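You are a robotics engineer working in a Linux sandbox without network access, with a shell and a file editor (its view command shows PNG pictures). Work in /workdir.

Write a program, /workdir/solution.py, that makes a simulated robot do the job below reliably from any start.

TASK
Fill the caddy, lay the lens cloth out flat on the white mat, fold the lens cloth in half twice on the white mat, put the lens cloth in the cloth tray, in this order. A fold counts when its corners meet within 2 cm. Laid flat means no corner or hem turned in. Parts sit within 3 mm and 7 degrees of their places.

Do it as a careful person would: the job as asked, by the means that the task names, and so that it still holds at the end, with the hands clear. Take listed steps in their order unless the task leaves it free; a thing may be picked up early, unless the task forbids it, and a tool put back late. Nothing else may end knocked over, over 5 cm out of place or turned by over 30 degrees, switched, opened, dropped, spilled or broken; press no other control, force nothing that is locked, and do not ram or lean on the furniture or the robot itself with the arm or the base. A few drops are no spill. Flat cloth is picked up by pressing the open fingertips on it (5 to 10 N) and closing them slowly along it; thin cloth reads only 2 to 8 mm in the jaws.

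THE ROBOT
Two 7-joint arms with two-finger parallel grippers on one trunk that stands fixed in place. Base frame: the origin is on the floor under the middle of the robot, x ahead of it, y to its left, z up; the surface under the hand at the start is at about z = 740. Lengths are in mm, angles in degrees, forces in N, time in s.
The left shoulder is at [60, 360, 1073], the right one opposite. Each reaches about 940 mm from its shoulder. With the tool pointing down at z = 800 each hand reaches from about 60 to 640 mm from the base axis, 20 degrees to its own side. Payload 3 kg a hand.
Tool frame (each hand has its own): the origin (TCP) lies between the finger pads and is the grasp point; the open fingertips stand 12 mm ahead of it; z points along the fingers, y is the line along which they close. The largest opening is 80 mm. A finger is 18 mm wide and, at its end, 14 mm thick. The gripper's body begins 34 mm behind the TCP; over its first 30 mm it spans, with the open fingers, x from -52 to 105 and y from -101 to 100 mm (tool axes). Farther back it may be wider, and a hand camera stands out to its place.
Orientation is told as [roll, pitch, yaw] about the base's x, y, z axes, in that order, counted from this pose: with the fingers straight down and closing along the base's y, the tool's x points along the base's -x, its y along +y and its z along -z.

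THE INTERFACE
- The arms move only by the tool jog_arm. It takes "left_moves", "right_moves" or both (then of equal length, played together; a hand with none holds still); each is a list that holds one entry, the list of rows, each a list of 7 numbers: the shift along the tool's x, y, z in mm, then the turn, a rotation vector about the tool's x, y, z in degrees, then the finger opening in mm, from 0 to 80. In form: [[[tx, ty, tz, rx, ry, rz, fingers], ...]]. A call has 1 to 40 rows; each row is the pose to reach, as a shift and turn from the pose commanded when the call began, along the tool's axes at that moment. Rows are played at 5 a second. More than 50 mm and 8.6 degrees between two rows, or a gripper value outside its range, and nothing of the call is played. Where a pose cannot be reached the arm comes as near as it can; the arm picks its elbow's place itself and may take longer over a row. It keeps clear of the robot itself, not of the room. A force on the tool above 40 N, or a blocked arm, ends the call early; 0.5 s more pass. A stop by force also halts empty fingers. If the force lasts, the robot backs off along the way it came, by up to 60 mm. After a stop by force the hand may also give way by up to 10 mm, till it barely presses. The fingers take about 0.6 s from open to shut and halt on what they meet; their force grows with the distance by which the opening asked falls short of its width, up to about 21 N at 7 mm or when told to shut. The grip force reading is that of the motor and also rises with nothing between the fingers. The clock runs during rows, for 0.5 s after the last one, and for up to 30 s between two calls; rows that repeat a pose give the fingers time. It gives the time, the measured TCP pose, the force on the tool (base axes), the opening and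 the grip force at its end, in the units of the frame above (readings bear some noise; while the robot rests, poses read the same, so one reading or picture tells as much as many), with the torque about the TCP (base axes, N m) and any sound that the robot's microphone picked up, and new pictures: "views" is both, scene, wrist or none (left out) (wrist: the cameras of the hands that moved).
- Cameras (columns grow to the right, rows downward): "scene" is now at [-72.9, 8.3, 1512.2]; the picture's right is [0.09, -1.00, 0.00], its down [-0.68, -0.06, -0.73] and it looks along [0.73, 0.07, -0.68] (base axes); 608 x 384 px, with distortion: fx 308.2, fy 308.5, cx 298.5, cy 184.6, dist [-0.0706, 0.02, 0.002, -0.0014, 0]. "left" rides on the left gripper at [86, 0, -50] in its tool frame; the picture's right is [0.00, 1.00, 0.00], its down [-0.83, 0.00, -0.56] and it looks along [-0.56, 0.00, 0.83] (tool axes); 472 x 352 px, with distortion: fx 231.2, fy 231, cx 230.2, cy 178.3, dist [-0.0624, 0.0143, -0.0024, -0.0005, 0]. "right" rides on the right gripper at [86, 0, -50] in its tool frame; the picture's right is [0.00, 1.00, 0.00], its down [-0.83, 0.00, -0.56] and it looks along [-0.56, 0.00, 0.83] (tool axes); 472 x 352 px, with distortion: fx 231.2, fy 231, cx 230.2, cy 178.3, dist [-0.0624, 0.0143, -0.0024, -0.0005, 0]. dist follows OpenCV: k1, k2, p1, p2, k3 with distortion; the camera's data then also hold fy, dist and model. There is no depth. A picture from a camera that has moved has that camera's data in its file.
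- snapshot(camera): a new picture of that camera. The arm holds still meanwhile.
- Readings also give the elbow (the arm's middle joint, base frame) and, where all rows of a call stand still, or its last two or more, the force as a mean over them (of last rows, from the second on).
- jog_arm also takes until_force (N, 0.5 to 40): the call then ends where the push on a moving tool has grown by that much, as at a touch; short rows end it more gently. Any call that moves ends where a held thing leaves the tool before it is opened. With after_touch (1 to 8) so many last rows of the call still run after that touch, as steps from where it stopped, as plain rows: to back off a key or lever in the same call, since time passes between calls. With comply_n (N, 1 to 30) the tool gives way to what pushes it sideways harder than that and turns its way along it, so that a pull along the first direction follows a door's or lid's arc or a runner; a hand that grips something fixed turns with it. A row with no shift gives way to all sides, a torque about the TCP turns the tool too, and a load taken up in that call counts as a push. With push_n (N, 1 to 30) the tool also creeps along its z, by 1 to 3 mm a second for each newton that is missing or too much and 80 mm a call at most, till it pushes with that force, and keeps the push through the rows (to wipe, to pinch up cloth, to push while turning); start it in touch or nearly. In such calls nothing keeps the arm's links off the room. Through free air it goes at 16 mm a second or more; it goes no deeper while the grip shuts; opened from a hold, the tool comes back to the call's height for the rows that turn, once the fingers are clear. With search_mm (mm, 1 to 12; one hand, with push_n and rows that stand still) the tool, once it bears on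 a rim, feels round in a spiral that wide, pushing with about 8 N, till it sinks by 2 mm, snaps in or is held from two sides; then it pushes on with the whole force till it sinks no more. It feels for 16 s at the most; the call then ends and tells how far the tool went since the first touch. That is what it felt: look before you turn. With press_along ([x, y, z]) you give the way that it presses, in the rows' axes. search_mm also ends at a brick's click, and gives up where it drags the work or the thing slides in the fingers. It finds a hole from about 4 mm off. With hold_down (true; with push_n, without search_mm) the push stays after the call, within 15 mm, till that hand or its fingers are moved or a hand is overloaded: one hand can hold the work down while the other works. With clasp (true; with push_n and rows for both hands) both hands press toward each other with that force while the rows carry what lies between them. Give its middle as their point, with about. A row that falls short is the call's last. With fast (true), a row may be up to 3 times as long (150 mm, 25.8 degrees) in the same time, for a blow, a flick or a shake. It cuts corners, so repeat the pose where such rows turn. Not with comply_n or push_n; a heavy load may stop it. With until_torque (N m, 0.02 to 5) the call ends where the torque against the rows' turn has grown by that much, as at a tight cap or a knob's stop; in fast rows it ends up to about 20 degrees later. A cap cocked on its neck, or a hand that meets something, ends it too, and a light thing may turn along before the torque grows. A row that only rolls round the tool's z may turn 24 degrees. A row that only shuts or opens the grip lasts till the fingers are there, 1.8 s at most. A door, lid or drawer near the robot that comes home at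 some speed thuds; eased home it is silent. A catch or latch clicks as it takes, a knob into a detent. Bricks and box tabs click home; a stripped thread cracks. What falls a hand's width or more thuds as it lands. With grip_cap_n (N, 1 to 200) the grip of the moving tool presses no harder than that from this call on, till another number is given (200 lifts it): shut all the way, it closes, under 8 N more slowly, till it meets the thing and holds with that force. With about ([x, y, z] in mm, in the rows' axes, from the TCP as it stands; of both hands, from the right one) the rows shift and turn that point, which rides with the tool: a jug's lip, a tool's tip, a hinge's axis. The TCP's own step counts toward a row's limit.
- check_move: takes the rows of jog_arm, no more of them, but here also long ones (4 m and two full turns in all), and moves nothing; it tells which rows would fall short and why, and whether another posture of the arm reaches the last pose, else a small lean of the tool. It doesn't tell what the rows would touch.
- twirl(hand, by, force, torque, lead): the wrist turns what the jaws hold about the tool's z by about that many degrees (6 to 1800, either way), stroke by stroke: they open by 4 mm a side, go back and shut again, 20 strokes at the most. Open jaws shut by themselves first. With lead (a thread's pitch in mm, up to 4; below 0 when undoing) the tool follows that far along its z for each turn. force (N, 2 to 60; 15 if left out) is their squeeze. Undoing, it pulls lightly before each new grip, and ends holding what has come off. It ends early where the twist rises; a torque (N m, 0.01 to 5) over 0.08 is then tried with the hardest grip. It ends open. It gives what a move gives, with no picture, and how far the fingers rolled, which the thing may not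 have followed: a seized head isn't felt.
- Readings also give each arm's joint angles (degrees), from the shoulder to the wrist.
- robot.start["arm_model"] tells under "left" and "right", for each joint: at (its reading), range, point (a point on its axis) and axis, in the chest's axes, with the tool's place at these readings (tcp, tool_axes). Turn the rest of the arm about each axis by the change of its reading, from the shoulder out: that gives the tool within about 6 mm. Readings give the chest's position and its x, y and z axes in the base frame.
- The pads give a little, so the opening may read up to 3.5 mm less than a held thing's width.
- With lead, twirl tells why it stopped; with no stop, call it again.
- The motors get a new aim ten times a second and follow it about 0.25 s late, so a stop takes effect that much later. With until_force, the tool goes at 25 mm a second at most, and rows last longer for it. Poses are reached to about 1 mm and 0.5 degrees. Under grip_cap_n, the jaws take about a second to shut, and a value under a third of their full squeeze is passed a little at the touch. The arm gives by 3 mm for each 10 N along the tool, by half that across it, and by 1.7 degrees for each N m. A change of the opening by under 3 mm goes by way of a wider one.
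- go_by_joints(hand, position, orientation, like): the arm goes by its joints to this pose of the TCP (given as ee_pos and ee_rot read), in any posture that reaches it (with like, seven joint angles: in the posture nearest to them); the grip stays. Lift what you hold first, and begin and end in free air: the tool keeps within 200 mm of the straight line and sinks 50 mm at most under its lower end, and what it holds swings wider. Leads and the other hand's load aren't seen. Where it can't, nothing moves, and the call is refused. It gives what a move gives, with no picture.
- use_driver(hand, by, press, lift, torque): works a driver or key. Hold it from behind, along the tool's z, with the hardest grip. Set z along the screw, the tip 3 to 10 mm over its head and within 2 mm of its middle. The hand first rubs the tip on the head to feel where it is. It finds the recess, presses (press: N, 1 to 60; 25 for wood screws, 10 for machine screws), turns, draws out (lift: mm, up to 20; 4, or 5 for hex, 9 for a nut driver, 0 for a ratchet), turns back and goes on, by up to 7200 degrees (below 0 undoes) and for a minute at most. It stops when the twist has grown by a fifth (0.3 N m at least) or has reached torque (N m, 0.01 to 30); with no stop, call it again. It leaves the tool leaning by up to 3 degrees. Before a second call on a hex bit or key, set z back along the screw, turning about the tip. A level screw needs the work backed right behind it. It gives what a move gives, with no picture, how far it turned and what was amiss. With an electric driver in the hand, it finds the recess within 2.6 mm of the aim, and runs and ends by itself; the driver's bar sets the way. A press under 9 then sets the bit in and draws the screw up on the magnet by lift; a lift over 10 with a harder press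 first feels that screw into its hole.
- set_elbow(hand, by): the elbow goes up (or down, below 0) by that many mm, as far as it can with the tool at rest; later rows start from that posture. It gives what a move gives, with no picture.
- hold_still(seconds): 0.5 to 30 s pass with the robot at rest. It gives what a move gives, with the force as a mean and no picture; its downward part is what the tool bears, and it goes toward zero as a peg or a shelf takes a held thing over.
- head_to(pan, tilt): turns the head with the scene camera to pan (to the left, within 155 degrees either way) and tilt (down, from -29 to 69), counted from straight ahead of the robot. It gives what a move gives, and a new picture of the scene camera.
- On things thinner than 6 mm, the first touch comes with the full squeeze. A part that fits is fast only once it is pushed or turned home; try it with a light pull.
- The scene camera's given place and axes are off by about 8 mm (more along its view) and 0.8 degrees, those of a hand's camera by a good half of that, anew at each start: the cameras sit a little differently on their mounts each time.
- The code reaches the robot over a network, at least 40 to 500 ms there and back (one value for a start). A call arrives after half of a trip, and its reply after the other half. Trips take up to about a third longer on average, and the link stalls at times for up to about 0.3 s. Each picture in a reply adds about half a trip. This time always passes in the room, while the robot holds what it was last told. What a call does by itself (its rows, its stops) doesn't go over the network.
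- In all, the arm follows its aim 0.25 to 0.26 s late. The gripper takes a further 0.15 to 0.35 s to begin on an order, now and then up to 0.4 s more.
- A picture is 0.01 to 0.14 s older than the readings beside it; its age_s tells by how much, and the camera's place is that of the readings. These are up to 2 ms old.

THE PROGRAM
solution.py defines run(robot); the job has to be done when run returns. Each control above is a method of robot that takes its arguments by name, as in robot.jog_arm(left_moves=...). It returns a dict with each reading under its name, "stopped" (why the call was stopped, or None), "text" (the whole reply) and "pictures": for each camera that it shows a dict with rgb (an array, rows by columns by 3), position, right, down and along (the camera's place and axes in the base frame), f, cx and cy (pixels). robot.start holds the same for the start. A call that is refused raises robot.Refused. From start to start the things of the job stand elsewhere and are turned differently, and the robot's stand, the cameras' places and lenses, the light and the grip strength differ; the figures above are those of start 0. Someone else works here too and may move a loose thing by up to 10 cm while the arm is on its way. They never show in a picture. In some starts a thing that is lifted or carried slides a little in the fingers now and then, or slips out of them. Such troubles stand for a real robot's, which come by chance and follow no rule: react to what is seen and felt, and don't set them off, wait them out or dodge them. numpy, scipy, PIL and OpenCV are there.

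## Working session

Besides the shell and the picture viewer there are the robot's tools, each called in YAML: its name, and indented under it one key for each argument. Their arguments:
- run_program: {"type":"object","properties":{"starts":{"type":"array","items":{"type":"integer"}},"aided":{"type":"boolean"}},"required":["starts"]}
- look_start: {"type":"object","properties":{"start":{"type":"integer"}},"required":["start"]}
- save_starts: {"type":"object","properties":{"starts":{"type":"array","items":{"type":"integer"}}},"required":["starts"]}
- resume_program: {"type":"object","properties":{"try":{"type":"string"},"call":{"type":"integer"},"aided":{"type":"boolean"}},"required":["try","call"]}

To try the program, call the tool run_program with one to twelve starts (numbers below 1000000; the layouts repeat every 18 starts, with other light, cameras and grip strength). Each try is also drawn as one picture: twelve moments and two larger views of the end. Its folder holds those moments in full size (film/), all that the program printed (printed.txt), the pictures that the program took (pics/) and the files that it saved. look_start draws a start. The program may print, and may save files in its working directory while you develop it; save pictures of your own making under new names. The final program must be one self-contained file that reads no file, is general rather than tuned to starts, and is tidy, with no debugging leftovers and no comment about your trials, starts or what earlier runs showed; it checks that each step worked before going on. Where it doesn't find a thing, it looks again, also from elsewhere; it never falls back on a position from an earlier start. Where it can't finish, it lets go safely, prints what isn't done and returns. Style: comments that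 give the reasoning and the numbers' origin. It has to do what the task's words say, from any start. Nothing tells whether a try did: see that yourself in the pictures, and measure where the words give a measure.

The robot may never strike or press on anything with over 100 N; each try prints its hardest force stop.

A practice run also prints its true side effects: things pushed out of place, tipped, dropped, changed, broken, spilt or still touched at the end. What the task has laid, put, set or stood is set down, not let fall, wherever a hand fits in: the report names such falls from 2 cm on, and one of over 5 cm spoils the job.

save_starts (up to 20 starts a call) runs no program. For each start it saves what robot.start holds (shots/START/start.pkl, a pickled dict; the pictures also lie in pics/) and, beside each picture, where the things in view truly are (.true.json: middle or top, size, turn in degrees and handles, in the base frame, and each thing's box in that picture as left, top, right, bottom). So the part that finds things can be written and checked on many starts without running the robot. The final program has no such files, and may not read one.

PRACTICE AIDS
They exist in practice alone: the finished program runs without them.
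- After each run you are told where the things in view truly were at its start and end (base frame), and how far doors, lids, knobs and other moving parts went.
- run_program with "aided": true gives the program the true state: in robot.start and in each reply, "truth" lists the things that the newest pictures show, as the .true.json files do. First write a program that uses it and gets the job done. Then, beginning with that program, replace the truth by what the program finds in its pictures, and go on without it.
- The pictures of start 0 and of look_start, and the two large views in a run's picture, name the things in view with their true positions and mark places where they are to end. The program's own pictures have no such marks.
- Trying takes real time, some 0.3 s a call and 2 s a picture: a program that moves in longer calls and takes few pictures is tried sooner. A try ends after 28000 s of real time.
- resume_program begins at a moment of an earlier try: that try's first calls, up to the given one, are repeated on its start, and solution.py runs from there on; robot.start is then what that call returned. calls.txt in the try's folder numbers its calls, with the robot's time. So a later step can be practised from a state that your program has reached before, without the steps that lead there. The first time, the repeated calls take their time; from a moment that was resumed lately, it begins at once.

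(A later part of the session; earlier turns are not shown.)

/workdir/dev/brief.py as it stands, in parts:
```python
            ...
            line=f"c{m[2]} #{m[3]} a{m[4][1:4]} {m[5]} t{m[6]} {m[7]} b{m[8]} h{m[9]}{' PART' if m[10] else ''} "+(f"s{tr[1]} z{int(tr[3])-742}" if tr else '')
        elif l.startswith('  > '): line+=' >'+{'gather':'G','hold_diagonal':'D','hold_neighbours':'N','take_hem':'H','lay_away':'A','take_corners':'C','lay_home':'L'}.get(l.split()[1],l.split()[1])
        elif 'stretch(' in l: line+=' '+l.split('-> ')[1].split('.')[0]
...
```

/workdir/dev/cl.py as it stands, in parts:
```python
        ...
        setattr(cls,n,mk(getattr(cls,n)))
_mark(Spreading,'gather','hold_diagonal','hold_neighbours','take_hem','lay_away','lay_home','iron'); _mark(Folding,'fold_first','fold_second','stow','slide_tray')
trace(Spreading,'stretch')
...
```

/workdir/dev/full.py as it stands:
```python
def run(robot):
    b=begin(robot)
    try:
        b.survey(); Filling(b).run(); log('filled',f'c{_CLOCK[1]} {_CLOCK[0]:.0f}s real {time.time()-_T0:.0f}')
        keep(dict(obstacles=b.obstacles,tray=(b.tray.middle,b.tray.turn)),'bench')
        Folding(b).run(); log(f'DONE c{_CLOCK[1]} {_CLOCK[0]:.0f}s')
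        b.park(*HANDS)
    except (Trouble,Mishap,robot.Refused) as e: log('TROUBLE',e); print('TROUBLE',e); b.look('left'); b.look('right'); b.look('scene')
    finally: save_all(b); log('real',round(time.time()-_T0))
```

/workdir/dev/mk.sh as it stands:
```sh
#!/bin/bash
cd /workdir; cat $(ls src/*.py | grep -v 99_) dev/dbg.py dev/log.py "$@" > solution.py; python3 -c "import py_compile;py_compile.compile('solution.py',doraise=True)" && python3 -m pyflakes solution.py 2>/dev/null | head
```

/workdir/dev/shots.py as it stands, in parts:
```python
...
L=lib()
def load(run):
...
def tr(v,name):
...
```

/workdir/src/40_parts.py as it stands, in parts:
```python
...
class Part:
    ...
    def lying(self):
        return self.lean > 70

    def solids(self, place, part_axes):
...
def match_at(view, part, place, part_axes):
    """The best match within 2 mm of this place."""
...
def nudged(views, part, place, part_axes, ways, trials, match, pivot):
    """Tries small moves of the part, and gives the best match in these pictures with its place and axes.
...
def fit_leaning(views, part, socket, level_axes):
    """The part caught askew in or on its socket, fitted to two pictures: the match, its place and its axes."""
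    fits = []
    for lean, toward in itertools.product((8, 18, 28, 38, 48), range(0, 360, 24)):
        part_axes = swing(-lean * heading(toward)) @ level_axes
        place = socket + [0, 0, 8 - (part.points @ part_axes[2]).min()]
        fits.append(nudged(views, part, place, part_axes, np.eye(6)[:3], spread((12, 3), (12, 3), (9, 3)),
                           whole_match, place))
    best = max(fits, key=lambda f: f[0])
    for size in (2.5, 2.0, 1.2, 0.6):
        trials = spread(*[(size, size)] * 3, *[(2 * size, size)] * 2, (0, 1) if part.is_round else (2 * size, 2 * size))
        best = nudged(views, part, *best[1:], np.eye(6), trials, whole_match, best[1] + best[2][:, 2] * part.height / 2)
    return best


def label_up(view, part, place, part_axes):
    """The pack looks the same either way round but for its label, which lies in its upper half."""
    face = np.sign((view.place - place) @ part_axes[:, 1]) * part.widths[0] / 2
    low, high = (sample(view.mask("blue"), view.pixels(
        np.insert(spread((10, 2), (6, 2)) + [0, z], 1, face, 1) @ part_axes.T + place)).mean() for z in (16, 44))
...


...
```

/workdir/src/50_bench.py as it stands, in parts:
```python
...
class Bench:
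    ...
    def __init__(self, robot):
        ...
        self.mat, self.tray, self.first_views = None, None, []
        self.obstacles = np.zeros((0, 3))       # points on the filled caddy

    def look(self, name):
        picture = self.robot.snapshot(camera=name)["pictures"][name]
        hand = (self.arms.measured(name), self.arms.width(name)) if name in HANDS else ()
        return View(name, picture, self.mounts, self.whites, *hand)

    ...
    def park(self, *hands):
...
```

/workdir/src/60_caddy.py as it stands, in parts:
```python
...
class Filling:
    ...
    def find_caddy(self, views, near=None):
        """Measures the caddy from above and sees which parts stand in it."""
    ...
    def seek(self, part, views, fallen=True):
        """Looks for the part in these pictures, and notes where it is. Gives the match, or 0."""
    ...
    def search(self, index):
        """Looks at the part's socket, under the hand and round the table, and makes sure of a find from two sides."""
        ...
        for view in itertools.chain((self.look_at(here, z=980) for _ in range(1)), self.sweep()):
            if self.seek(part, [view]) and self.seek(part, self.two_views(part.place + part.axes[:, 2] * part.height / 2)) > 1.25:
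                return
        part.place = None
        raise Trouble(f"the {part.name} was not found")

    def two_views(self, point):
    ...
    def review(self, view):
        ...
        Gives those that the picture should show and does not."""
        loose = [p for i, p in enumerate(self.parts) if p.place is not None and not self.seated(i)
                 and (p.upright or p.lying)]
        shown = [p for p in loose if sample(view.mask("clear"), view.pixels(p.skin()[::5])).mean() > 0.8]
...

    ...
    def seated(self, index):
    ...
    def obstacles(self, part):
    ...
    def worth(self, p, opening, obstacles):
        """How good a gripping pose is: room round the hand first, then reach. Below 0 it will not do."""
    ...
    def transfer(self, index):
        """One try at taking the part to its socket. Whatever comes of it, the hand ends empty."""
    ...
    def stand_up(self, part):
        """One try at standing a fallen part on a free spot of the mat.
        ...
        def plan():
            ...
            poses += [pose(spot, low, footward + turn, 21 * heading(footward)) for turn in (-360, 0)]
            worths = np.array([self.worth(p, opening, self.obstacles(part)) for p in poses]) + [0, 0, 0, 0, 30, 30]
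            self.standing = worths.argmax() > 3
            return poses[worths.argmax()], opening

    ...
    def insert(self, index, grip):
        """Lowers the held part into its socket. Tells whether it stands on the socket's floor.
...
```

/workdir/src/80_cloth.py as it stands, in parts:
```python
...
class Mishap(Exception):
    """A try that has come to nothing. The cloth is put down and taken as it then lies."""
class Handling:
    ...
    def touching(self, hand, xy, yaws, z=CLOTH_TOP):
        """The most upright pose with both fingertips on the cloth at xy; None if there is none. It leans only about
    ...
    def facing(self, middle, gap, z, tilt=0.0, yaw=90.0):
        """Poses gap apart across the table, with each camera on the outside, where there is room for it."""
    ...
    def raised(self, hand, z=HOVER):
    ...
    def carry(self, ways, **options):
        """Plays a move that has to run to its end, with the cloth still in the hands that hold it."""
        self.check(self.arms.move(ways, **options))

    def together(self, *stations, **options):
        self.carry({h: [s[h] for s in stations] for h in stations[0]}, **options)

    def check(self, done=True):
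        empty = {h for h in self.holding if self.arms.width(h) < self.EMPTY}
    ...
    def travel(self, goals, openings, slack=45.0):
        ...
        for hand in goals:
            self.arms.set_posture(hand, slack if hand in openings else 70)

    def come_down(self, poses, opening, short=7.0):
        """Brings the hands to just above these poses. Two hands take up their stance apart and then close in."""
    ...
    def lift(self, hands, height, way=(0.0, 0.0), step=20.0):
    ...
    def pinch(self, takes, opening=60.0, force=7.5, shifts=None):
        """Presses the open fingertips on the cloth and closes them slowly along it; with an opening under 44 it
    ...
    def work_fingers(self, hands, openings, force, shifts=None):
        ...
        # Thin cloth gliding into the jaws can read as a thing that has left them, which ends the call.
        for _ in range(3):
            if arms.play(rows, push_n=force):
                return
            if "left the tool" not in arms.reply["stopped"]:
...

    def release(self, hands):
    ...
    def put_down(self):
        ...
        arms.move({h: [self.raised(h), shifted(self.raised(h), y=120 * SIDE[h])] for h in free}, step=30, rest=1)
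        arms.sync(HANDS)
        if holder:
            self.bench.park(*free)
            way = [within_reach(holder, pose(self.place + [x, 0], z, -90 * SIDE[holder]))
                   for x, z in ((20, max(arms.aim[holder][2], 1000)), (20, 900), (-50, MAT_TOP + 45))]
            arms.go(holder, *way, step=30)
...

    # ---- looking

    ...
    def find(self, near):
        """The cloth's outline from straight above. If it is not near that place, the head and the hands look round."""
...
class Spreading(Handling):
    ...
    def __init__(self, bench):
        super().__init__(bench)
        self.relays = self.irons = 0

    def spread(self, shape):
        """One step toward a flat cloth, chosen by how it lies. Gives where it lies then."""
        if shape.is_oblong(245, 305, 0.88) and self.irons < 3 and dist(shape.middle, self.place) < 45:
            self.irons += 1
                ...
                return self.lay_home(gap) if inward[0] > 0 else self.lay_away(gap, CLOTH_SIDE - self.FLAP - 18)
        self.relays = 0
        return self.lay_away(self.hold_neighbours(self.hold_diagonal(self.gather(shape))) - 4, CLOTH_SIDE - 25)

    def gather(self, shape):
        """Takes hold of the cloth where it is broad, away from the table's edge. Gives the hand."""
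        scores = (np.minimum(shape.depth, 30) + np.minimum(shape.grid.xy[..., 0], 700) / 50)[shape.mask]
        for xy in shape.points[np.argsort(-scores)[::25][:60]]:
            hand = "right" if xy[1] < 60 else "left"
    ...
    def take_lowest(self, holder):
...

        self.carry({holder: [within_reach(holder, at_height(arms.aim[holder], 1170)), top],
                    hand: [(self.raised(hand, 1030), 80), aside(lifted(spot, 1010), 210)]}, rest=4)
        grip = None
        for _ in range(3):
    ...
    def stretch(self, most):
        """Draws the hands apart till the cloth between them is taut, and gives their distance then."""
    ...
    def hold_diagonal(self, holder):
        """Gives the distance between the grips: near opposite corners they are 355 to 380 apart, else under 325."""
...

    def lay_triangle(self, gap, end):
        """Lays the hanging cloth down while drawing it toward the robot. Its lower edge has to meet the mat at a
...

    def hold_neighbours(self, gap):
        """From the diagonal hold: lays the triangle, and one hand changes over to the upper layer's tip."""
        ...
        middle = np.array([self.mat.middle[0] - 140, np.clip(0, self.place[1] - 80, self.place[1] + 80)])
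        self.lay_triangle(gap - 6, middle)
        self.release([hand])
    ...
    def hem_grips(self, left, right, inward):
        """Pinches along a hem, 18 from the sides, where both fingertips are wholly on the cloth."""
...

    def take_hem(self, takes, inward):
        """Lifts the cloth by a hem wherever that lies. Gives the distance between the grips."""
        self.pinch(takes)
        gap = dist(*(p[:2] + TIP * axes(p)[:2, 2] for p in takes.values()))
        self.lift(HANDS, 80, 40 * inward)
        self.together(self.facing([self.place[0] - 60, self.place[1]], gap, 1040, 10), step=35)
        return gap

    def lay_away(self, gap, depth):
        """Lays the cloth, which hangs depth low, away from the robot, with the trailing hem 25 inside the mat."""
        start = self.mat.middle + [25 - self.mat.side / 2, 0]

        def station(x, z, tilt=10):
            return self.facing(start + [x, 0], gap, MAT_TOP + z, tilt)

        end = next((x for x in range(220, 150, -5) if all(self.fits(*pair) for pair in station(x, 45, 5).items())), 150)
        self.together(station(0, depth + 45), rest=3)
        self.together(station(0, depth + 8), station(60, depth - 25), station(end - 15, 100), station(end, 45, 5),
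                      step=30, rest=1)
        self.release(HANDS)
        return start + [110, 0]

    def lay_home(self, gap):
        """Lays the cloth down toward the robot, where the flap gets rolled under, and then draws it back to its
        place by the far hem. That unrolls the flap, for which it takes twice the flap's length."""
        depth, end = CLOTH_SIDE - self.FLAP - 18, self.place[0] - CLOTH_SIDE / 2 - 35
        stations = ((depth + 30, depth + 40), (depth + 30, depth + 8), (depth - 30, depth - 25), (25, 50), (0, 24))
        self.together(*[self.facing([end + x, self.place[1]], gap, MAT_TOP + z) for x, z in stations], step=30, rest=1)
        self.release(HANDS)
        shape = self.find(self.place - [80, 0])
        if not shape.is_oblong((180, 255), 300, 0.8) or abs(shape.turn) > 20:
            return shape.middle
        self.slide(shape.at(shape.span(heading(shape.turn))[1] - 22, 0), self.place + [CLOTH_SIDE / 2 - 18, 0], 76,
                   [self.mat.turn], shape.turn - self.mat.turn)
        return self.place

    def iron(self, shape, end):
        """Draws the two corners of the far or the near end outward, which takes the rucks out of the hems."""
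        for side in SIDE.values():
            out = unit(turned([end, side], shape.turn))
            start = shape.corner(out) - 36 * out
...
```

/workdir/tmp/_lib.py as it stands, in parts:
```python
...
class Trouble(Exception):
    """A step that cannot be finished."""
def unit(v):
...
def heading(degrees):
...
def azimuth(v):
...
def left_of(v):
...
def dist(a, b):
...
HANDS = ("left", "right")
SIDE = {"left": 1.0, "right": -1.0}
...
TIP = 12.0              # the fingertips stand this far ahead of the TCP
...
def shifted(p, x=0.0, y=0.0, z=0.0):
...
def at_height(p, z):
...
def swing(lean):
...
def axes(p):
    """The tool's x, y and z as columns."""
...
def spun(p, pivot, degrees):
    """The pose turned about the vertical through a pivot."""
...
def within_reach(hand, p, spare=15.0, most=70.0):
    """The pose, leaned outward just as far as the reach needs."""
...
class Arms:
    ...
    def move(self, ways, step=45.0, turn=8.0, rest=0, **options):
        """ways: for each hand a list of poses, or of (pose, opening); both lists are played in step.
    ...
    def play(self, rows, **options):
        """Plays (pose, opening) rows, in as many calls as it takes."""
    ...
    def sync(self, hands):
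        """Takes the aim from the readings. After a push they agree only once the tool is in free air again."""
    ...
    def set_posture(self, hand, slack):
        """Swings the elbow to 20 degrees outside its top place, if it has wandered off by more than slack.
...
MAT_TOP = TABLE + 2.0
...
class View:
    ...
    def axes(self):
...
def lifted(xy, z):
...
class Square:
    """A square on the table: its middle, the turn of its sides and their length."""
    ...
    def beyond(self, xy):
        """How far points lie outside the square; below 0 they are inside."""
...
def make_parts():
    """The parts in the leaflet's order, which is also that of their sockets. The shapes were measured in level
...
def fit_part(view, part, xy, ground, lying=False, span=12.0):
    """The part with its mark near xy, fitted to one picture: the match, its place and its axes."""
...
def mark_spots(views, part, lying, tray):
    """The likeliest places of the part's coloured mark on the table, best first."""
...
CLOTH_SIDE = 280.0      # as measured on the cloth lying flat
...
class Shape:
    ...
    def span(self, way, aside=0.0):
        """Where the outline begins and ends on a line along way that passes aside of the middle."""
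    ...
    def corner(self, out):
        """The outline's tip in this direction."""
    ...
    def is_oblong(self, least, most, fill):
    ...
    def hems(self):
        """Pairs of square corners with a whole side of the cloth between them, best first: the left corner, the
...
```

```bash
cd /workdir; python3 - <<'E'
p='src/80_cloth.py'; s=open(p).read()
i=s.index("    def take_hem(")
s=s[:i]+'''    def take_hem(self, takes, inward):
        """Lifts the cloth by a hem and draws that taut. Gives the distance between the grips."""
        self.pinch(takes)
        gap = dist(*(p[:2] + TIP * axes(p)[:2, 2] for p in takes.values()))
        self.lift(HANDS, 80, 40 * inward)
        self.together(self.facing(self.place - [40, 0], gap - 6, 1020), step=35, rest=1)
        return min(self.stretch(gap + 30) - 4, gap + 30)

    def lay(self, gap, depth, end):
        """Lays the cloth, which hangs depth low, while drawing it toward the robot till the hands are at end. Its
        lower edge has to meet the mat at a flat angle and trail a good way, or it would be turned under."""
        stations = ((depth + 45, depth + 40), (depth + 45, depth + 8), (depth - 15, depth - 25), (25, 50), (0, 24))
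        self.together(*[self.facing(end + [x, 0], gap, MAT_TOP + z) for x, z in stations], step=30, rest=1)

    def lay_home(self, gap, depth, beyond):
        """Lays the cloth down with the hands ending this far beyond the table's edge, and draws it back to its place."""
        self.lay(gap, depth, np.array([self.bench.edge - beyond, self.place[1]]))
        self.release(HANDS)
        shape = self.find(self.place - [100, 0])
        left, right = (shape.corner(heading(45 * SIDE[h])) for h in HANDS)
        out = left_of(unit(right - left))
        if not 245 < dist(left, right) < 300 or out[0] < 0.9:
            return shape.middle
        aside = ((left + right) / 2 - shape.middle) @ left_of(out)
        start = shape.middle + aside * left_of(out) + (shape.span(out, aside)[1] - 22) * out
        self.slide(start, azimuth(out), self.place + [CLOTH_SIDE / 2 - 16, 0])
        return self.place

    def slide(self, start, turn, end):
        """Presses the open fingertips on the cloth and draws it along, setting it square on the way."""
        hand = self.near_hand
        last = self.touching(hand, end, [self.mat.turn, self.mat.turn - 180 * SIDE[hand]])
        if last is None:
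            raise Mishap("the cloth's place is out of reach")
        first = spun(shifted(last, *(start - end)), start, turn - self.mat.turn)
        self.come_down({hand: first}, 78, short=5)
        shares = [0] * 5 + list(np.linspace(0, 1, int(dist(start, end) / 9) + 3)[1:]) + [1]
        self.check(self.arms.play({hand: [(self.arms.aim[hand] + share * (last - first), 78) for share in shares]},
                                  push_n=6, press_along=(-axes(first)[2]).tolist()))
        self.lift([hand], 60, step=25)
'''
a=s.index("        if shape.is_oblong(245, 305, 0.88)"); b=s.index("    def gather(")
s=s[:a]+'''        # Where much of the cloth is hidden, what looks like a hem may be a fold.
        lies_open = shape.share > 0.76 and shape.size.min() > 245
        for left, right, inward in shape.hems() if lies_open and self.relays < 4 else ():
            takes = self.hem_grips(left, right, inward)
            if inward[0] > 0.7 and all(p is not None for p in takes.values()):
                self.relays += 1
                return self.lay_home(self.take_hem(takes, inward), CLOTH_SIDE - self.FLAP - 18, -25)
        self.relays = 0
        return self.lay_home(self.hold_neighbours(self.hold_diagonal(self.gather(shape))) - 4, CLOTH_SIDE - 25, 18)

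'''+s[b:]
s=s.replace("self.relays = self.irons = 0","self.relays = 0")
s=s.replace('''        self.check(self.arms.move(ways, **options))

    def together''','''        self.check(self.arms.move(ways, **options))
        goals = {h: way[-1][0] if isinstance(way[-1], tuple) else way[-1] for h, way in ways.items()}
        if any(dist(self.arms.aim[h][:3], goal[:3]) > 80 for h, goal in goals.items()):
            raise Mishap("an arm fell short")

    def together''')
s=s.replace("self.arms.set_posture(hand, slack if hand in openings else 70)","self.arms.set_posture(hand, slack if hand in openings else 50)")
s=s.replace('''        arms.sync(HANDS)
        if holder:
            self.bench.park(*free)
''','''        arms.sync(HANDS)
        if holder:
            self.bench.park(*free)
            arms.set_posture(holder, 70)
''')
s=s.replace('''        self.carry({holder: [within_reach(holder, at_height(arms.aim[holder], 1170)), top],
                    hand: [(self.raised(hand, 1030), 80), aside(lifted(spot, 1010), 210)]}, rest=4)
''','''        arms.set_posture(hand, 35)
        self.carry({holder: [within_reach(holder, at_height(arms.aim[holder], 1170)), top],
                    hand: [(self.raised(hand, 1030), 80), aside(lifted(spot, 1010), 210)]}, rest=4)
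        for h in HANDS:
            arms.set_posture(h, 70)
''')
s=s.replace('''        """Takes hold of the cloth where it is broad, away from the table's edge. Gives the hand."""
        scores = (np.minimum(shape.depth, 30) + np.minimum(shape.grid.xy[..., 0], 700) / 50)[shape.mask]
''','''        """Takes hold of the cloth where it is broad, away from the table's edge and from the tray's wall, which
        the fingers would take along. Gives the hand."""
        scores = (np.minimum(shape.depth[shape.mask], 30) + np.minimum(shape.points[:, 0], 700) / 50
                  + np.minimum(abs(self.bench.tray.beyond(shape.points)), 60))
''')
a=s.index("    def lay_triangle("); b=s.index("    def hold_neighbours(")
s=s[:a]+s[b:]
s=s.replace("self.lay_triangle(gap - 6, middle)","self.lay(gap - 6, 208, middle, 8)")
s=s.replace("def lay(self, gap, depth, end):","def lay(self, gap, depth, end, tilt=0.0):").replace("gap, MAT_TOP + z) for x, z in stations]","gap, MAT_TOP + z, tilt) for x, z in stations]")
open(p,'w').write(s)

p='src/50_bench.py'; s=open(p).read()
s=s.replace('''        self.obstacles = np.zeros((0, 3))       # points on the filled caddy
''','''        self.obstacles = np.zeros((0, 3))       # points on the filled caddy

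    @property
    def edge(self):
        return self.mat.middle[0] - 220
''')
open(p,'w').write(s)

p='src/40_parts.py'; s=open(p).read()
a=s.index("    best = max(fits, key=lambda f: f[0])\n    for size in (2.5, 2.0, 1.2, 0.6)"); b=s.index("def label_up(")
s=s[:a]+'''    return settled(views, part, *max(fits, key=lambda f: f[0])[1:])


def fit_propped(views, part):
    """The fallen part's place and axes, should one end of it rest on something; else those that it has."""
    fits = [settled(views, part, part.place, part.axes)]
    for end, rise in itertools.product((0, 1), (10, 20)):
        pivot, toward = part.place + end * part.height * part.axes[:, 2], unit(part.axes[:2, 2]) * (1 - 2 * end)
        turn = swing(rise * toward)
        fits.append(settled(views, part, pivot + turn @ (part.place - pivot), turn @ part.axes))
    match, place, part_axes = max(fits, key=lambda f: f[0])
    flat = np.mean([match_at(view, part, part.place, part.axes) for view in views])
    return (place, part_axes) if abs(part_axes[2, 2]) > 0.1 and match > 1.1 * flat else (part.place, part.axes)


def settled(views, part, place, part_axes):
    """The best fit near this one, with the part free to shift and turn every way."""
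    for size in (2.5, 2.0, 1.2, 0.6):
        trials = spread(*[(size, size)] * 3, *[(2 * size, size)] * 2,
                        (0, 1) if part.is_round and part_axes[2, 2] > 0.5 else (2 * size, 2 * size))
        match, place, part_axes = nudged(views, part, place, part_axes, np.eye(6), trials, whole_match,
                                         place + part_axes[:, 2] * part.height / 2)
    return match, place, part_axes


'''+s[b:]
s=s.replace('''        return self.lean > 70
''','''        return self.lean > 62

    @property
    def level(self):
        """Whether it stands or lies on its ground alone."""
        return self.upright or abs(self.lean - 90) < 4
''')
open(p,'w').write(s)

p='src/60_caddy.py'; s=open(p).read()
a=s.index("        for _ in range(3):\n            for index, part in enumerate(self.parts):\n                for _ in range(16)"); b=s.index("    # ---- looking")
s=s[:a]+'''        tries = np.zeros(len(self.parts), int)
        while tries.max() < 20:
            todo = [i for i in range(len(self.parts)) if not self.seated(i)]
            # A part that has fallen or gives trouble waits for the others, which leaves more room round it.
            index = min(todo, key=lambda i: (tries[i] // 3 + (self.parts[i].place is not None and self.parts[i].lying), i))
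            tries[index] += 1
            if self.parts[index].place is None:
                self.search(index)
            elif self.parts[index].lying:
                self.stand_up(self.parts[index])
            else:
                self.transfer(index)
            if self.filled():
                self.find_caddy([], self.caddy)
            if self.filled():
                self.bench.obstacles = self.obstacles(None)
                return
        raise Trouble(f"the {self.parts[tries.argmax()].name} is not in the caddy")

    def filled(self):
        return all(self.seated(i) for i in range(len(self.parts)))

'''+s[b:]
s=s.replace('''            if self.seek(part, [view]) and self.seek(part, self.two_views(part.place + part.axes[:, 2] * part.height / 2)) > 1.25:
                return
''','''            if self.seek(part, [view]):
                views = self.two_views(part.place + part.axes[:, 2] * part.height / 2)
                if self.seek(part, views) > 1.25:
                    if part.lying:
                        part.place, part.axes = fit_propped(views, part)
                    return
''')
s=s.replace('''if p.place is not None and not self.seated(i)
                 and (p.upright or p.lying)]''','''if p.place is not None and not self.seated(i) and p.level]''')
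s=s.replace('''            worths = np.array([self.worth(p, opening, self.obstacles(part)) for p in poses]) + [0, 0, 0, 0, 30, 30]
''','''            worths = np.array([self.worth(p, opening, self.obstacles(part)) for p in poses])
            worths[4:] += 30 if part.level else -999
''')
open(p,'w').write(s)
p='dev/cl.py'; s=open(p).read()
s=s.replace("'lay_away','lay_home','iron')","'lay_home','slide')")
open(p,'w').write(s)
E
grep -n "def beyond" -A6 src/*.py; sed -n 1,40p dev/shots.py | head -30
```

```text
src/30_mat.py:20:    def beyond(self, xy):
src/30_mat.py-21-        """How far points lie outside the square; below 0 they are inside."""
src/30_mat.py-22-        return np.abs(self.local(xy)).max(-1) - self.side / 2
src/30_mat.py-23-
src/30_mat.py-24-
src/30_mat.py-25-def find_mat(views):
src/30_mat.py-26-    """The bright square with green table all round it, roughly; None if the pictures show none."""
import sys; sys.path.insert(0,'/workdir/dev')
from load import *
L=lib()
def load(run):
    d=pickle.load(open(f'/workdir/runs/{run}/all.pkl','rb'))
    vs=[]
    for i,s in enumerate(d['shots']):
        v=L.View(s['name'],s['pic'],d['mounts'],d['whites'],s['tool'],s['opening']); v.truth=s['truth']; v.shot=i; v.call=s['call']; v.clock=s['clock']; v.tag=s.get('tag'); vs.append(v)
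    return vs,(L.Square(*d['mat']) if d['mat'] else None)
def tr(v,name):
    for t in v.truth or []:
        if t['name']==name: return t
def img(v,scale=1,label=None):
    im=np.clip(v.raw,0,255).astype(np.uint8)[...,::-1].copy()
    if scale!=1: im=cv2.resize(im,None,fx=scale,fy=scale,interpolation=cv2.INTER_CUBIC if scale>1 else cv2.INTER_AREA)
    cv2.putText(im,label or f'{v.shot} {v.name} c{v.call}',(3,12),0,0.42,(0,255,255),1)
    return im
def dots(im,px,scale,col=(0,0,255),r=1):
    for p in np.reshape(px,(-1,2)): cv2.circle(im,(int(round((p[0]+.5)*scale-.5)),int(round((p[1]+.5)*scale-.5))),r,col,-1)
def sheet(ims,cols,out):
    h=max(i.shape[0] for i in ims); w=max(i.shape[1] for i in ims)
    rows=-(-len(ims)//cols); S=np.zeros((rows*h,cols*w,3),np.uint8)
    for k,i in enumerate(ims): S[k//cols*h:k//cols*h+i.shape[0],k%cols*w:k%cols*w+i.shape[1]]=i
    cv2.imwrite(out,S)
if __name__=='__main__':
    out,cols,scale=sys.argv[1],int(sys.argv[2]),float(sys.argv[3]); ims=[]
    for a in sys.argv[4:]:
        run,ids=a.split(':'); vs,_=load(run)
        for t in ids.split(','):
            r=range(int(t.split('-')[0]),min(int(t.split('-')[1])+1,len(vs))) if '-' in t[1:] else [int(t)]
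```

```bash
cd /workdir; python3 - <<'E'
p='src/60_caddy.py'; s=open(p).read()
a=s.index("            todo = [i for i in range"); b=s.index("            tries[index] += 1")
s=s[:a]+'''            # A lost part is looked for at once. One that has fallen or gives trouble waits for the others, which
            # leaves more room round it.
            _, index = min((-1 if part.place is None else tries[i] // 3 + part.lying, i)
                           for i, part in enumerate(self.parts) if not self.seated(i))
'''+s[b:]
s=s.replace('''        while tries.max() < 20:
''','''        while not self.filled():
''').replace('''            tries[index] += 1
''','''            tries[index] += 1
            if tries[index] > 20:
                raise Trouble(f"the {self.parts[index].name} is not in the caddy")
''').replace('''            if self.filled():
                self.bench.obstacles = self.obstacles(None)
                return
        raise Trouble(f"the {self.parts[tries.argmax()].name} is not in the caddy")
''','''        self.bench.obstacles = self.obstacles(None)
''')
open(p,'w').write(s)
E
cat > dev/t_prop.py <<'E'
import sys,time; sys.path.insert(0,'/workdir/dev')
from shots import *
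for run,name,pairs in (('070_start2','fluid bottle',((33,34),(39,40),(45,46))),('078_start9','swab tube',((24,25),(30,31)))):
    vs,mat=load(run)
    for pr in pairs:
        views=[vs[i] for i in pr]; part=[p for p in L.make_parts() if p.name==name][0]; t=tr(views[0],name)
        spot=L.mark_spots(views,part,True,None if 0 else L.Square(np.array([900,-200.]),0,190))[0]
        m,part.place,part.axes=max((L.fit_part(v,part,spot,740,True,18) for v in views),key=lambda f:f[0])
        t0=time.time(); pl,ax=L.fit_propped(views,part)
        print(name,round(m,2),(part.place+part.axes[:,2]*part.height/2).round(),'->',(pl+ax[:,2]*part.height/2).round(),np.degrees(np.arccos(ax[2,2])).round(),t['centre'],t['tilt'],round(time.time()-t0,1))
E
python3 dev/t_prop.py
```

```text
fluid bottle 0.91 [689. 125. 756.] -> [689. 125. 756.] 90.0 [777.0, 482.0, 765.0] 77 0.2
fluid bottle 0.77 [657. 204. 756.] -> [657. 204. 756.] 90.0 [779.0, 481.0, 765.0] 77 0.2
fluid bottle 0.89 [688. 125. 756.] -> [688. 125. 756.] 90.0 [779.0, 481.0, 765.0] 77 0.2
swab tube 1.83 [697. 512. 753.] -> [697. 512. 753.] 90.0 [696.0, 513.0, 753.0] 89 0.5
swab tube 1.76 [697. 512. 753.] -> [697. 512. 753.] 90.0 [696.0, 513.0, 753.0] 89 0.5
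```

```bash
cd /workdir; sed -i 's/^        m,part.place,part.axes=max((L.fit_part(v,part,spot,740,True,18) for v in views)/        m,part.place,part.axes=max((L.fit_part(v,part,spot,740,True,18) for v in views for spot in L.mark_spots(views,part,True,L.Square(np.array([900,-200.]),0,190))[:4])/' dev/t_prop.py; python3 dev/t_prop.py
```

```text
fluid bottle 2.12 [781. 478. 756.] -> [777. 482. 765.] 76.0 [777.0, 482.0, 765.0] 77 0.7
fluid bottle 2.14 [783. 476. 756.] -> [778. 481. 766.] 76.0 [779.0, 481.0, 765.0] 77 0.7
fluid bottle 2.14 [783. 476. 756.] -> [778. 481. 765.] 76.0 [779.0, 481.0, 765.0] 77 0.7
swab tube 1.83 [697. 512. 753.] -> [697. 512. 753.] 90.0 [696.0, 513.0, 753.0] 89 0.5
swab tube 1.76 [697. 512. 753.] -> [697. 512. 753.] 90.0 [696.0, 513.0, 753.0] 89 0.5
```

```bash
cd /workdir; sed -i "s/'lay_home':'L'/'lay_home':'L','slide':'S'/" dev/brief.py; dev/mk.sh dev/cl.py dev/cadlog.py dev/full.py
```

```text
(no output)
```

run_program:
  starts: [0,1,2,3,6,9,11,13]
  aided: true

```text
start 0: the program ran to its end; ended at 727 s after 352 calls; force stops 0; side effects: none; picture: runs/079_start0/film.png
truly, at the start (base frame, mm): air blower middle [728.0, 377.0, 794.0], turned 11.0 degrees; fluid bottle middle [697.0, 539.0, 782.0], turned 88.0 degrees; swab tube middle [704.0, 437.0, 780.0], turned -103.0 degrees; dust brush middle [677.0, 316.0, 773.0], turned 123.0 degrees; tissue pack middle [609.0, 508.0, 770.0], turned -55.0 degrees; lens cloth middle [636.0, -218.0, 760.0], its own corners [[706.0, -206.0, 741.0], [669.0, -293.0, 753.0], [651.0, -304.0, 744.0], [641.0, -154.0, 741.0]], 22% lying open; white mat top [740.0, 100.0, 742.0], turned -90.0 degrees; clean tray top [850.0, -239.0, 744.0], turned -83.0 degrees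; cloth tray middle [850.0, -239.0, 750.0], turned -83.0 degrees
truly, at the end (base frame, mm): air blower middle [810.0, 508.0, 802.0], turned 10.0 degrees; fluid bottle middle [809.0, 454.0, 790.0], turned -107.0 degrees; swab tube middle [809.0, 407.0, 788.0], turned -88.0 degrees; dust brush middle [808.0, 363.0, 781.0], turned 124.0 degrees; tissue pack middle [808.0, 321.0, 778.0], turned 0.0 degrees; lens cloth middle [664.0, 82.0, 744.0], its own corners [[726.0, -55.0, 745.0], [725.0, -53.0, 744.0], [724.0, 223.0, 743.0], [723.0, 219.0, 744.0]], 50% lying open; white mat top [740.0, 100.0, 742.0], turned -90.0 degrees; caddy middle [809.0, 415.0, 752.0], turned -90.0 degrees; leaflet middle [1070.0, 106.0, 873.0], turned -85.0 degrees; cloth tray middle [850.0, -239.0, 750.0], turned -83.0 degrees
TROUBLE dev time cap

start 1: the program ran to its end; ended at 697 s after 329 calls; force stops 1, the hardest at 40 N; side effects: clean cloth is still touched; picture: runs/079_start1/film.png
truly, at the start (base frame, mm): air blower middle [585.0, 291.0, 794.0], turned -29.0 degrees; fluid bottle middle [756.0, 276.0, 782.0], turned 165.0 degrees; swab tube middle [618.0, 166.0, 780.0], turned 29.0 degrees; dust brush middle [587.0, 12.0, 773.0], turned -112.0 degrees; tissue pack middle [678.0, 201.0, 770.0], turned -48.0 degrees; lens cloth middle [607.0, -513.0, 756.0], its own corners [[699.0, -506.0, 741.0], [651.0, -594.0, 741.0], [576.0, -590.0, 741.0], [525.0, -395.0, 738.0]], 33% lying open; white mat top [740.0, -200.0, 742.0], turned -90.0 degrees; clean tray top [943.0, -471.0, 744.0], turned -73.0 degrees; caddy middle [810.0, 115.0, 752.0], turned -90.0 degrees
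truly, at the end (base frame, mm): lens cloth middle [627.0, -118.0, 749.0], its own corners [[690.0, -157.0, 746.0], [586.0, -295.0, 743.0], [778.0, -116.0, 743.0], [606.0, 64.0, 756.0]], 57% lying open; white mat top [740.0, -200.0, 742.0], turned -90.0 degrees; caddy middle [808.0, 115.0, 752.0], turned -90.0 degrees; cloth tray middle [943.0, -471.0, 750.0], turned -73.0 degrees
TROUBLE dev time cap

start 2: the program ran to its end; ended at 770 s after 321 calls; force stops 0; side effects: none; picture: runs/079_start2/film.png
truly, at the start (base frame, mm): air blower middle [714.0, 406.0, 794.0], turned 121.0 degrees; fluid bottle middle [716.0, 522.0, 782.0], turned -25.0 degrees; swab tube middle [568.0, 359.0, 780.0], turned -107.0 degrees; dust brush middle [699.0, 295.0, 773.0], turned 11.0 degrees; tissue pack middle [689.0, 217.0, 772.0], turned 107.0 degrees; lens cloth middle [609.0, -196.0, 764.0], its own corners [[689.0, -186.0, 741.0], [662.0, -259.0, 741.0], [588.0, -286.0, 749.0], [614.0, -101.0, 741.0]], 22% lying open; white mat top [740.0, 100.0, 742.0], turned -90.0 degrees; clean tray top [918.0, -220.0, 744.0], turned -67.0 degrees; caddy middle [810.0, 415.0, 752.0], turned -90.0 degrees
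truly, at the end (base frame, mm): air blower middle [810.0, 508.0, 802.0], turned 121.0 degrees; fluid bottle middle [809.0, 453.0, 790.0], turned 20.0 degrees; swab tube middle [809.0, 406.0, 788.0], turned -107.0 degrees; dust brush middle [808.0, 364.0, 781.0], turned 12.0 degrees; tissue pack middle [808.0, 321.0, 778.0], turned -180.0 degrees; lens cloth middle [922.0, -216.0, 749.0], its own corners [[835.0, -173.0, 745.0], [849.0, -162.0, 745.0], [852.0, -179.0, 750.0], [838.0, -190.0, 749.0]], 26% lying open; white mat top [740.0, 100.0, 742.0], turned -90.0 degrees; clean tray top [917.0, -220.0, 744.0], turned -67.0 degrees

start 3: the program ran to its end; ended at 736 s after 352 calls; force stops 3, the hardest at 40 N; side effects: clean cloth is still touched; picture: runs/079_start3/film.png
truly, at the start (base frame, mm): air blower middle [641.0, 382.0, 795.0], turned -2.0 degrees; fluid bottle middle [738.0, 602.0, 782.0], turned -110.0 degrees; swab tube middle [682.0, 479.0, 780.0], turned 5.0 degrees; dust brush middle [744.0, 401.0, 773.0], turned -40.0 degrees; tissue pack middle [574.0, 432.0, 770.0], turned 60.0 degrees; lens cloth middle [578.0, -101.0, 754.0], its own corners [[684.0, -131.0, 741.0], [614.0, -177.0, 740.0], [546.0, -177.0, 741.0], [555.0, -40.0, 761.0]], 33% lying open; white mat top [740.0, 200.0, 742.0], turned -90.0 degrees; clean tray top [893.0, -94.0, 744.0], turned -97.0 degrees; cloth tray middle [893.0, -94.0, 750.0], turned -97.0 degrees
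truly, at the end (base frame, mm): air blower middle [810.0, 605.0, 802.0], turned -3.0 degrees; fluid bottle middle [810.0, 551.0, 790.0], turned -5.0 degrees; swab tube middle [809.0, 505.0, 788.0], turned 5.0 degrees; dust brush middle [810.0, 462.0, 781.0], turned -39.0 degrees; tissue pack middle [810.0, 419.0, 778.0], turned 0.0 degrees; lens cloth middle [661.0, 107.0, 1093.0], its own corners [[641.0, 82.0, 1252.0], [695.0, 77.0, 1043.0], [707.0, 70.0, 919.0], [615.0, 82.0, 1031.0]], 11% lying open; white mat top [740.0, 200.0, 742.0], turned -90.0 degrees; clean tray top [893.0, -94.0, 744.0], turned -97.0 degrees; leaflet middle [1033.0, 364.0, 873.0], turned -73.0 degrees; caddy middle [810.0, 514.0, 752.0], turned -90.0 degrees; cloth tray middle [893.0, -94.0, 750.0], turned -97.0 degrees
TROUBLE dev time cap

start 6: the program ran to its end; ended at 656 s after 303 calls; force stops 0; side effects: clean cloth is still touched; picture: runs/079_start6/film.png
truly, at the start (base frame, mm): air blower middle [689.0, 542.0, 794.0], turned -101.0 degrees; fluid bottle middle [663.0, 451.0, 782.0], turned 97.0 degrees; swab tube middle [717.0, 263.0, 782.0], turned 116.0 degrees; dust brush middle [761.0, 340.0, 775.0], turned 160.0 degrees; tissue pack middle [575.0, 649.0, 770.0], turned -100.0 degrees; lens cloth middle [599.0, -106.0, 760.0], its own corners [[663.0, -75.0, 741.0], [662.0, -163.0, 752.0], [612.0, -182.0, 741.0], [598.0, -16.0, 741.0]], 21% lying open; white mat top [740.0, 200.0, 742.0], turned -90.0 degrees; clean tray top [896.0, -119.0, 744.0], turned -105.0 degrees; caddy middle [810.0, 515.0, 752.0], turned -90.0 degrees
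truly, at the end (base frame, mm): air blower middle [809.0, 606.0, 802.0], turned -102.0 degrees; fluid bottle middle [809.0, 552.0, 790.0], turned 111.0 degrees; swab tube middle [808.0, 505.0, 788.0], turned 116.0 degrees; dust brush middle [807.0, 462.0, 781.0], turned 160.0 degrees; tissue pack middle [807.0, 419.0, 778.0], turned 180.0 degrees; lens cloth middle [684.0, 191.0, 933.0], its own corners [[699.0, 337.0, 821.0], [663.0, 303.0, 977.0], [657.0, 48.0, 986.0], [692.0, 67.0, 802.0]], 18% lying open; white mat top [740.0, 200.0, 742.0], turned -90.0 degrees; clean tray top [896.0, -119.0, 744.0], turned -105.0 degrees; caddy middle [808.0, 514.0, 752.0], turned -90.0 degrees; cloth tray middle [896.0, -119.0, 750.0], turned -105.0 degrees; leaflet middle [1056.0, 380.0, 873.0], turned -99.0 degrees
TROUBLE dev time cap

start 9: the program ran to its end; ended at 784 s after 352 calls; force stops 0; side effects: none; picture: runs/079_start9/film.png
truly, at the start (base frame, mm): air blower middle [686.0, 701.0, 794.0], turned -22.0 degrees; fluid bottle middle [611.0, 430.0, 782.0], turned -49.0 degrees; swab tube middle [623.0, 284.0, 782.0], turned 68.0 degrees; dust brush middle [719.0, 583.0, 773.0], turned -35.0 degrees; tissue pack middle [660.0, 514.0, 770.0], turned 3.0 degrees; lens cloth middle [603.0, -108.0, 763.0], its own corners [[679.0, -91.0, 741.0], [643.0, -170.0, 741.0], [564.0, -191.0, 792.0], [600.0, 3.0, 741.0]], 21% lying open; white mat top [740.0, 200.0, 742.0], turned -90.0 degrees; clean tray top [885.0, -116.0, 744.0], turned -92.0 degrees
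truly, at the end (base frame, mm): air blower middle [810.0, 608.0, 802.0], turned -23.0 degrees; fluid bottle middle [810.0, 552.0, 790.0], turned -49.0 degrees; swab tube middle [810.0, 506.0, 788.0], turned 68.0 degrees; dust brush middle [810.0, 463.0, 781.0], turned 25.0 degrees; tissue pack middle [811.0, 420.0, 778.0], turned 1.0 degrees; lens cloth middle [660.0, 218.0, 748.0], its own corners [[725.0, 287.0, 743.0], [723.0, 270.0, 743.0], [716.0, 279.0, 747.0], [713.0, 291.0, 743.0]], 26% lying open; white mat top [740.0, 200.0, 742.0], turned -90.0 degrees; clean tray top [885.0, -116.0, 744.0], turned -92.0 degrees; cloth tray middle [885.0, -116.0, 750.0], turned -92.0 degrees; leaflet middle [1099.0, 302.0, 873.0], turned -95.0 degrees
TROUBLE dev time cap

start 11: the program ran to its end; ended at 723 s after 318 calls; force stops 1, the hardest at 40 N; side effects: clean cloth is still touched; picture: runs/079_start11/film.png
truly, at the start (base frame, mm): air blower middle [642.0, 416.0, 794.0], turned 53.0 degrees; fluid bottle middle [591.0, 342.0, 782.0], turned 121.0 degrees; swab tube middle [702.0, 335.0, 780.0], turned 30.0 degrees; dust brush middle [684.0, 212.0, 775.0], turned 6.0 degrees; tissue pack middle [630.0, 522.0, 770.0], turned -159.0 degrees; lens cloth middle [574.0, -183.0, 750.0], its own corners [[676.0, -210.0, 741.0], [626.0, -267.0, 745.0], [528.0, -226.0, 691.0], [565.0, -137.0, 743.0]], 32% lying open; white mat top [740.0, 100.0, 742.0], turned -90.0 degrees; clean tray top [909.0, -223.0, 744.0], turned -103.0 degrees
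truly, at the end (base frame, mm): air blower middle [810.0, 507.0, 802.0], turned 52.0 degrees; fluid bottle middle [809.0, 452.0, 790.0], turned 121.0 degrees; swab tube middle [810.0, 406.0, 788.0], turned 30.0 degrees; dust brush middle [809.0, 363.0, 781.0], turned 6.0 degrees; tissue pack middle [809.0, 320.0, 778.0], turned -180.0 degrees; lens cloth middle [644.0, -27.0, 1127.0], its own corners [[647.0, -49.0, 988.0], [678.0, -69.0, 996.0], [651.0, 1.0, 1151.0], [647.0, 8.0, 1143.0]], 12% lying open; white mat top [740.0, 100.0, 742.0], turned -90.0 degrees; clean tray top [909.0, -223.0, 744.0], turned -103.0 degrees; cloth tray middle [909.0, -223.0, 750.0], turned -103.0 degrees
TROUBLE dev time cap

start 13: the program ran to its end; ended at 788 s after 369 calls; force stops 2, the hardest at 40 N; side effects: clean cloth is still touched; picture: runs/079_start13/film.png
truly, at the start (base frame, mm): air blower middle [583.0, 677.0, 794.0], turned -127.0 degrees; fluid bottle middle [741.0, 503.0, 782.0], turned -174.0 degrees; swab tube middle [674.0, 491.0, 780.0], turned -142.0 degrees; dust brush middle [605.0, 539.0, 773.0], turned -141.0 degrees; tissue pack middle [674.0, 548.0, 770.0], turned -6.0 degrees; lens cloth middle [558.0, -72.0, 748.0], its own corners [[652.0, -91.0, 741.0], [598.0, -146.0, 740.0], [528.0, -136.0, 692.0], [517.0, 63.0, 727.0]], 30% lying open; white mat top [740.0, 250.0, 742.0], turned -90.0 degrees; clean tray top [836.0, -68.0, 744.0], turned -88.0 degrees; cloth tray middle [836.0, -68.0, 750.0], turned -88.0 degrees; caddy middle [810.0, 565.0, 752.0], turned -90.0 degrees
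truly, at the end (base frame, mm): air blower middle [807.0, 658.0, 802.0], turned -127.0 degrees; fluid bottle middle [808.0, 603.0, 790.0], turned 36.0 degrees; lens cloth middle [715.0, 238.0, 745.0], its own corners [[854.0, 368.0, 743.0], [807.0, 105.0, 743.0], [600.0, 105.0, 743.0], [613.0, 368.0, 743.0]], 84% lying open; white mat top [740.0, 250.0, 742.0], turned -90.0 degrees; cloth tray middle [836.0, -68.0, 750.0], turned -88.0 degrees; caddy middle [808.0, 565.0, 752.0], turned -90.0 degrees; leaflet middle [1084.0, 438.0, 873.0], turned -93.0 degrees
TROUBLE dev time cap
```

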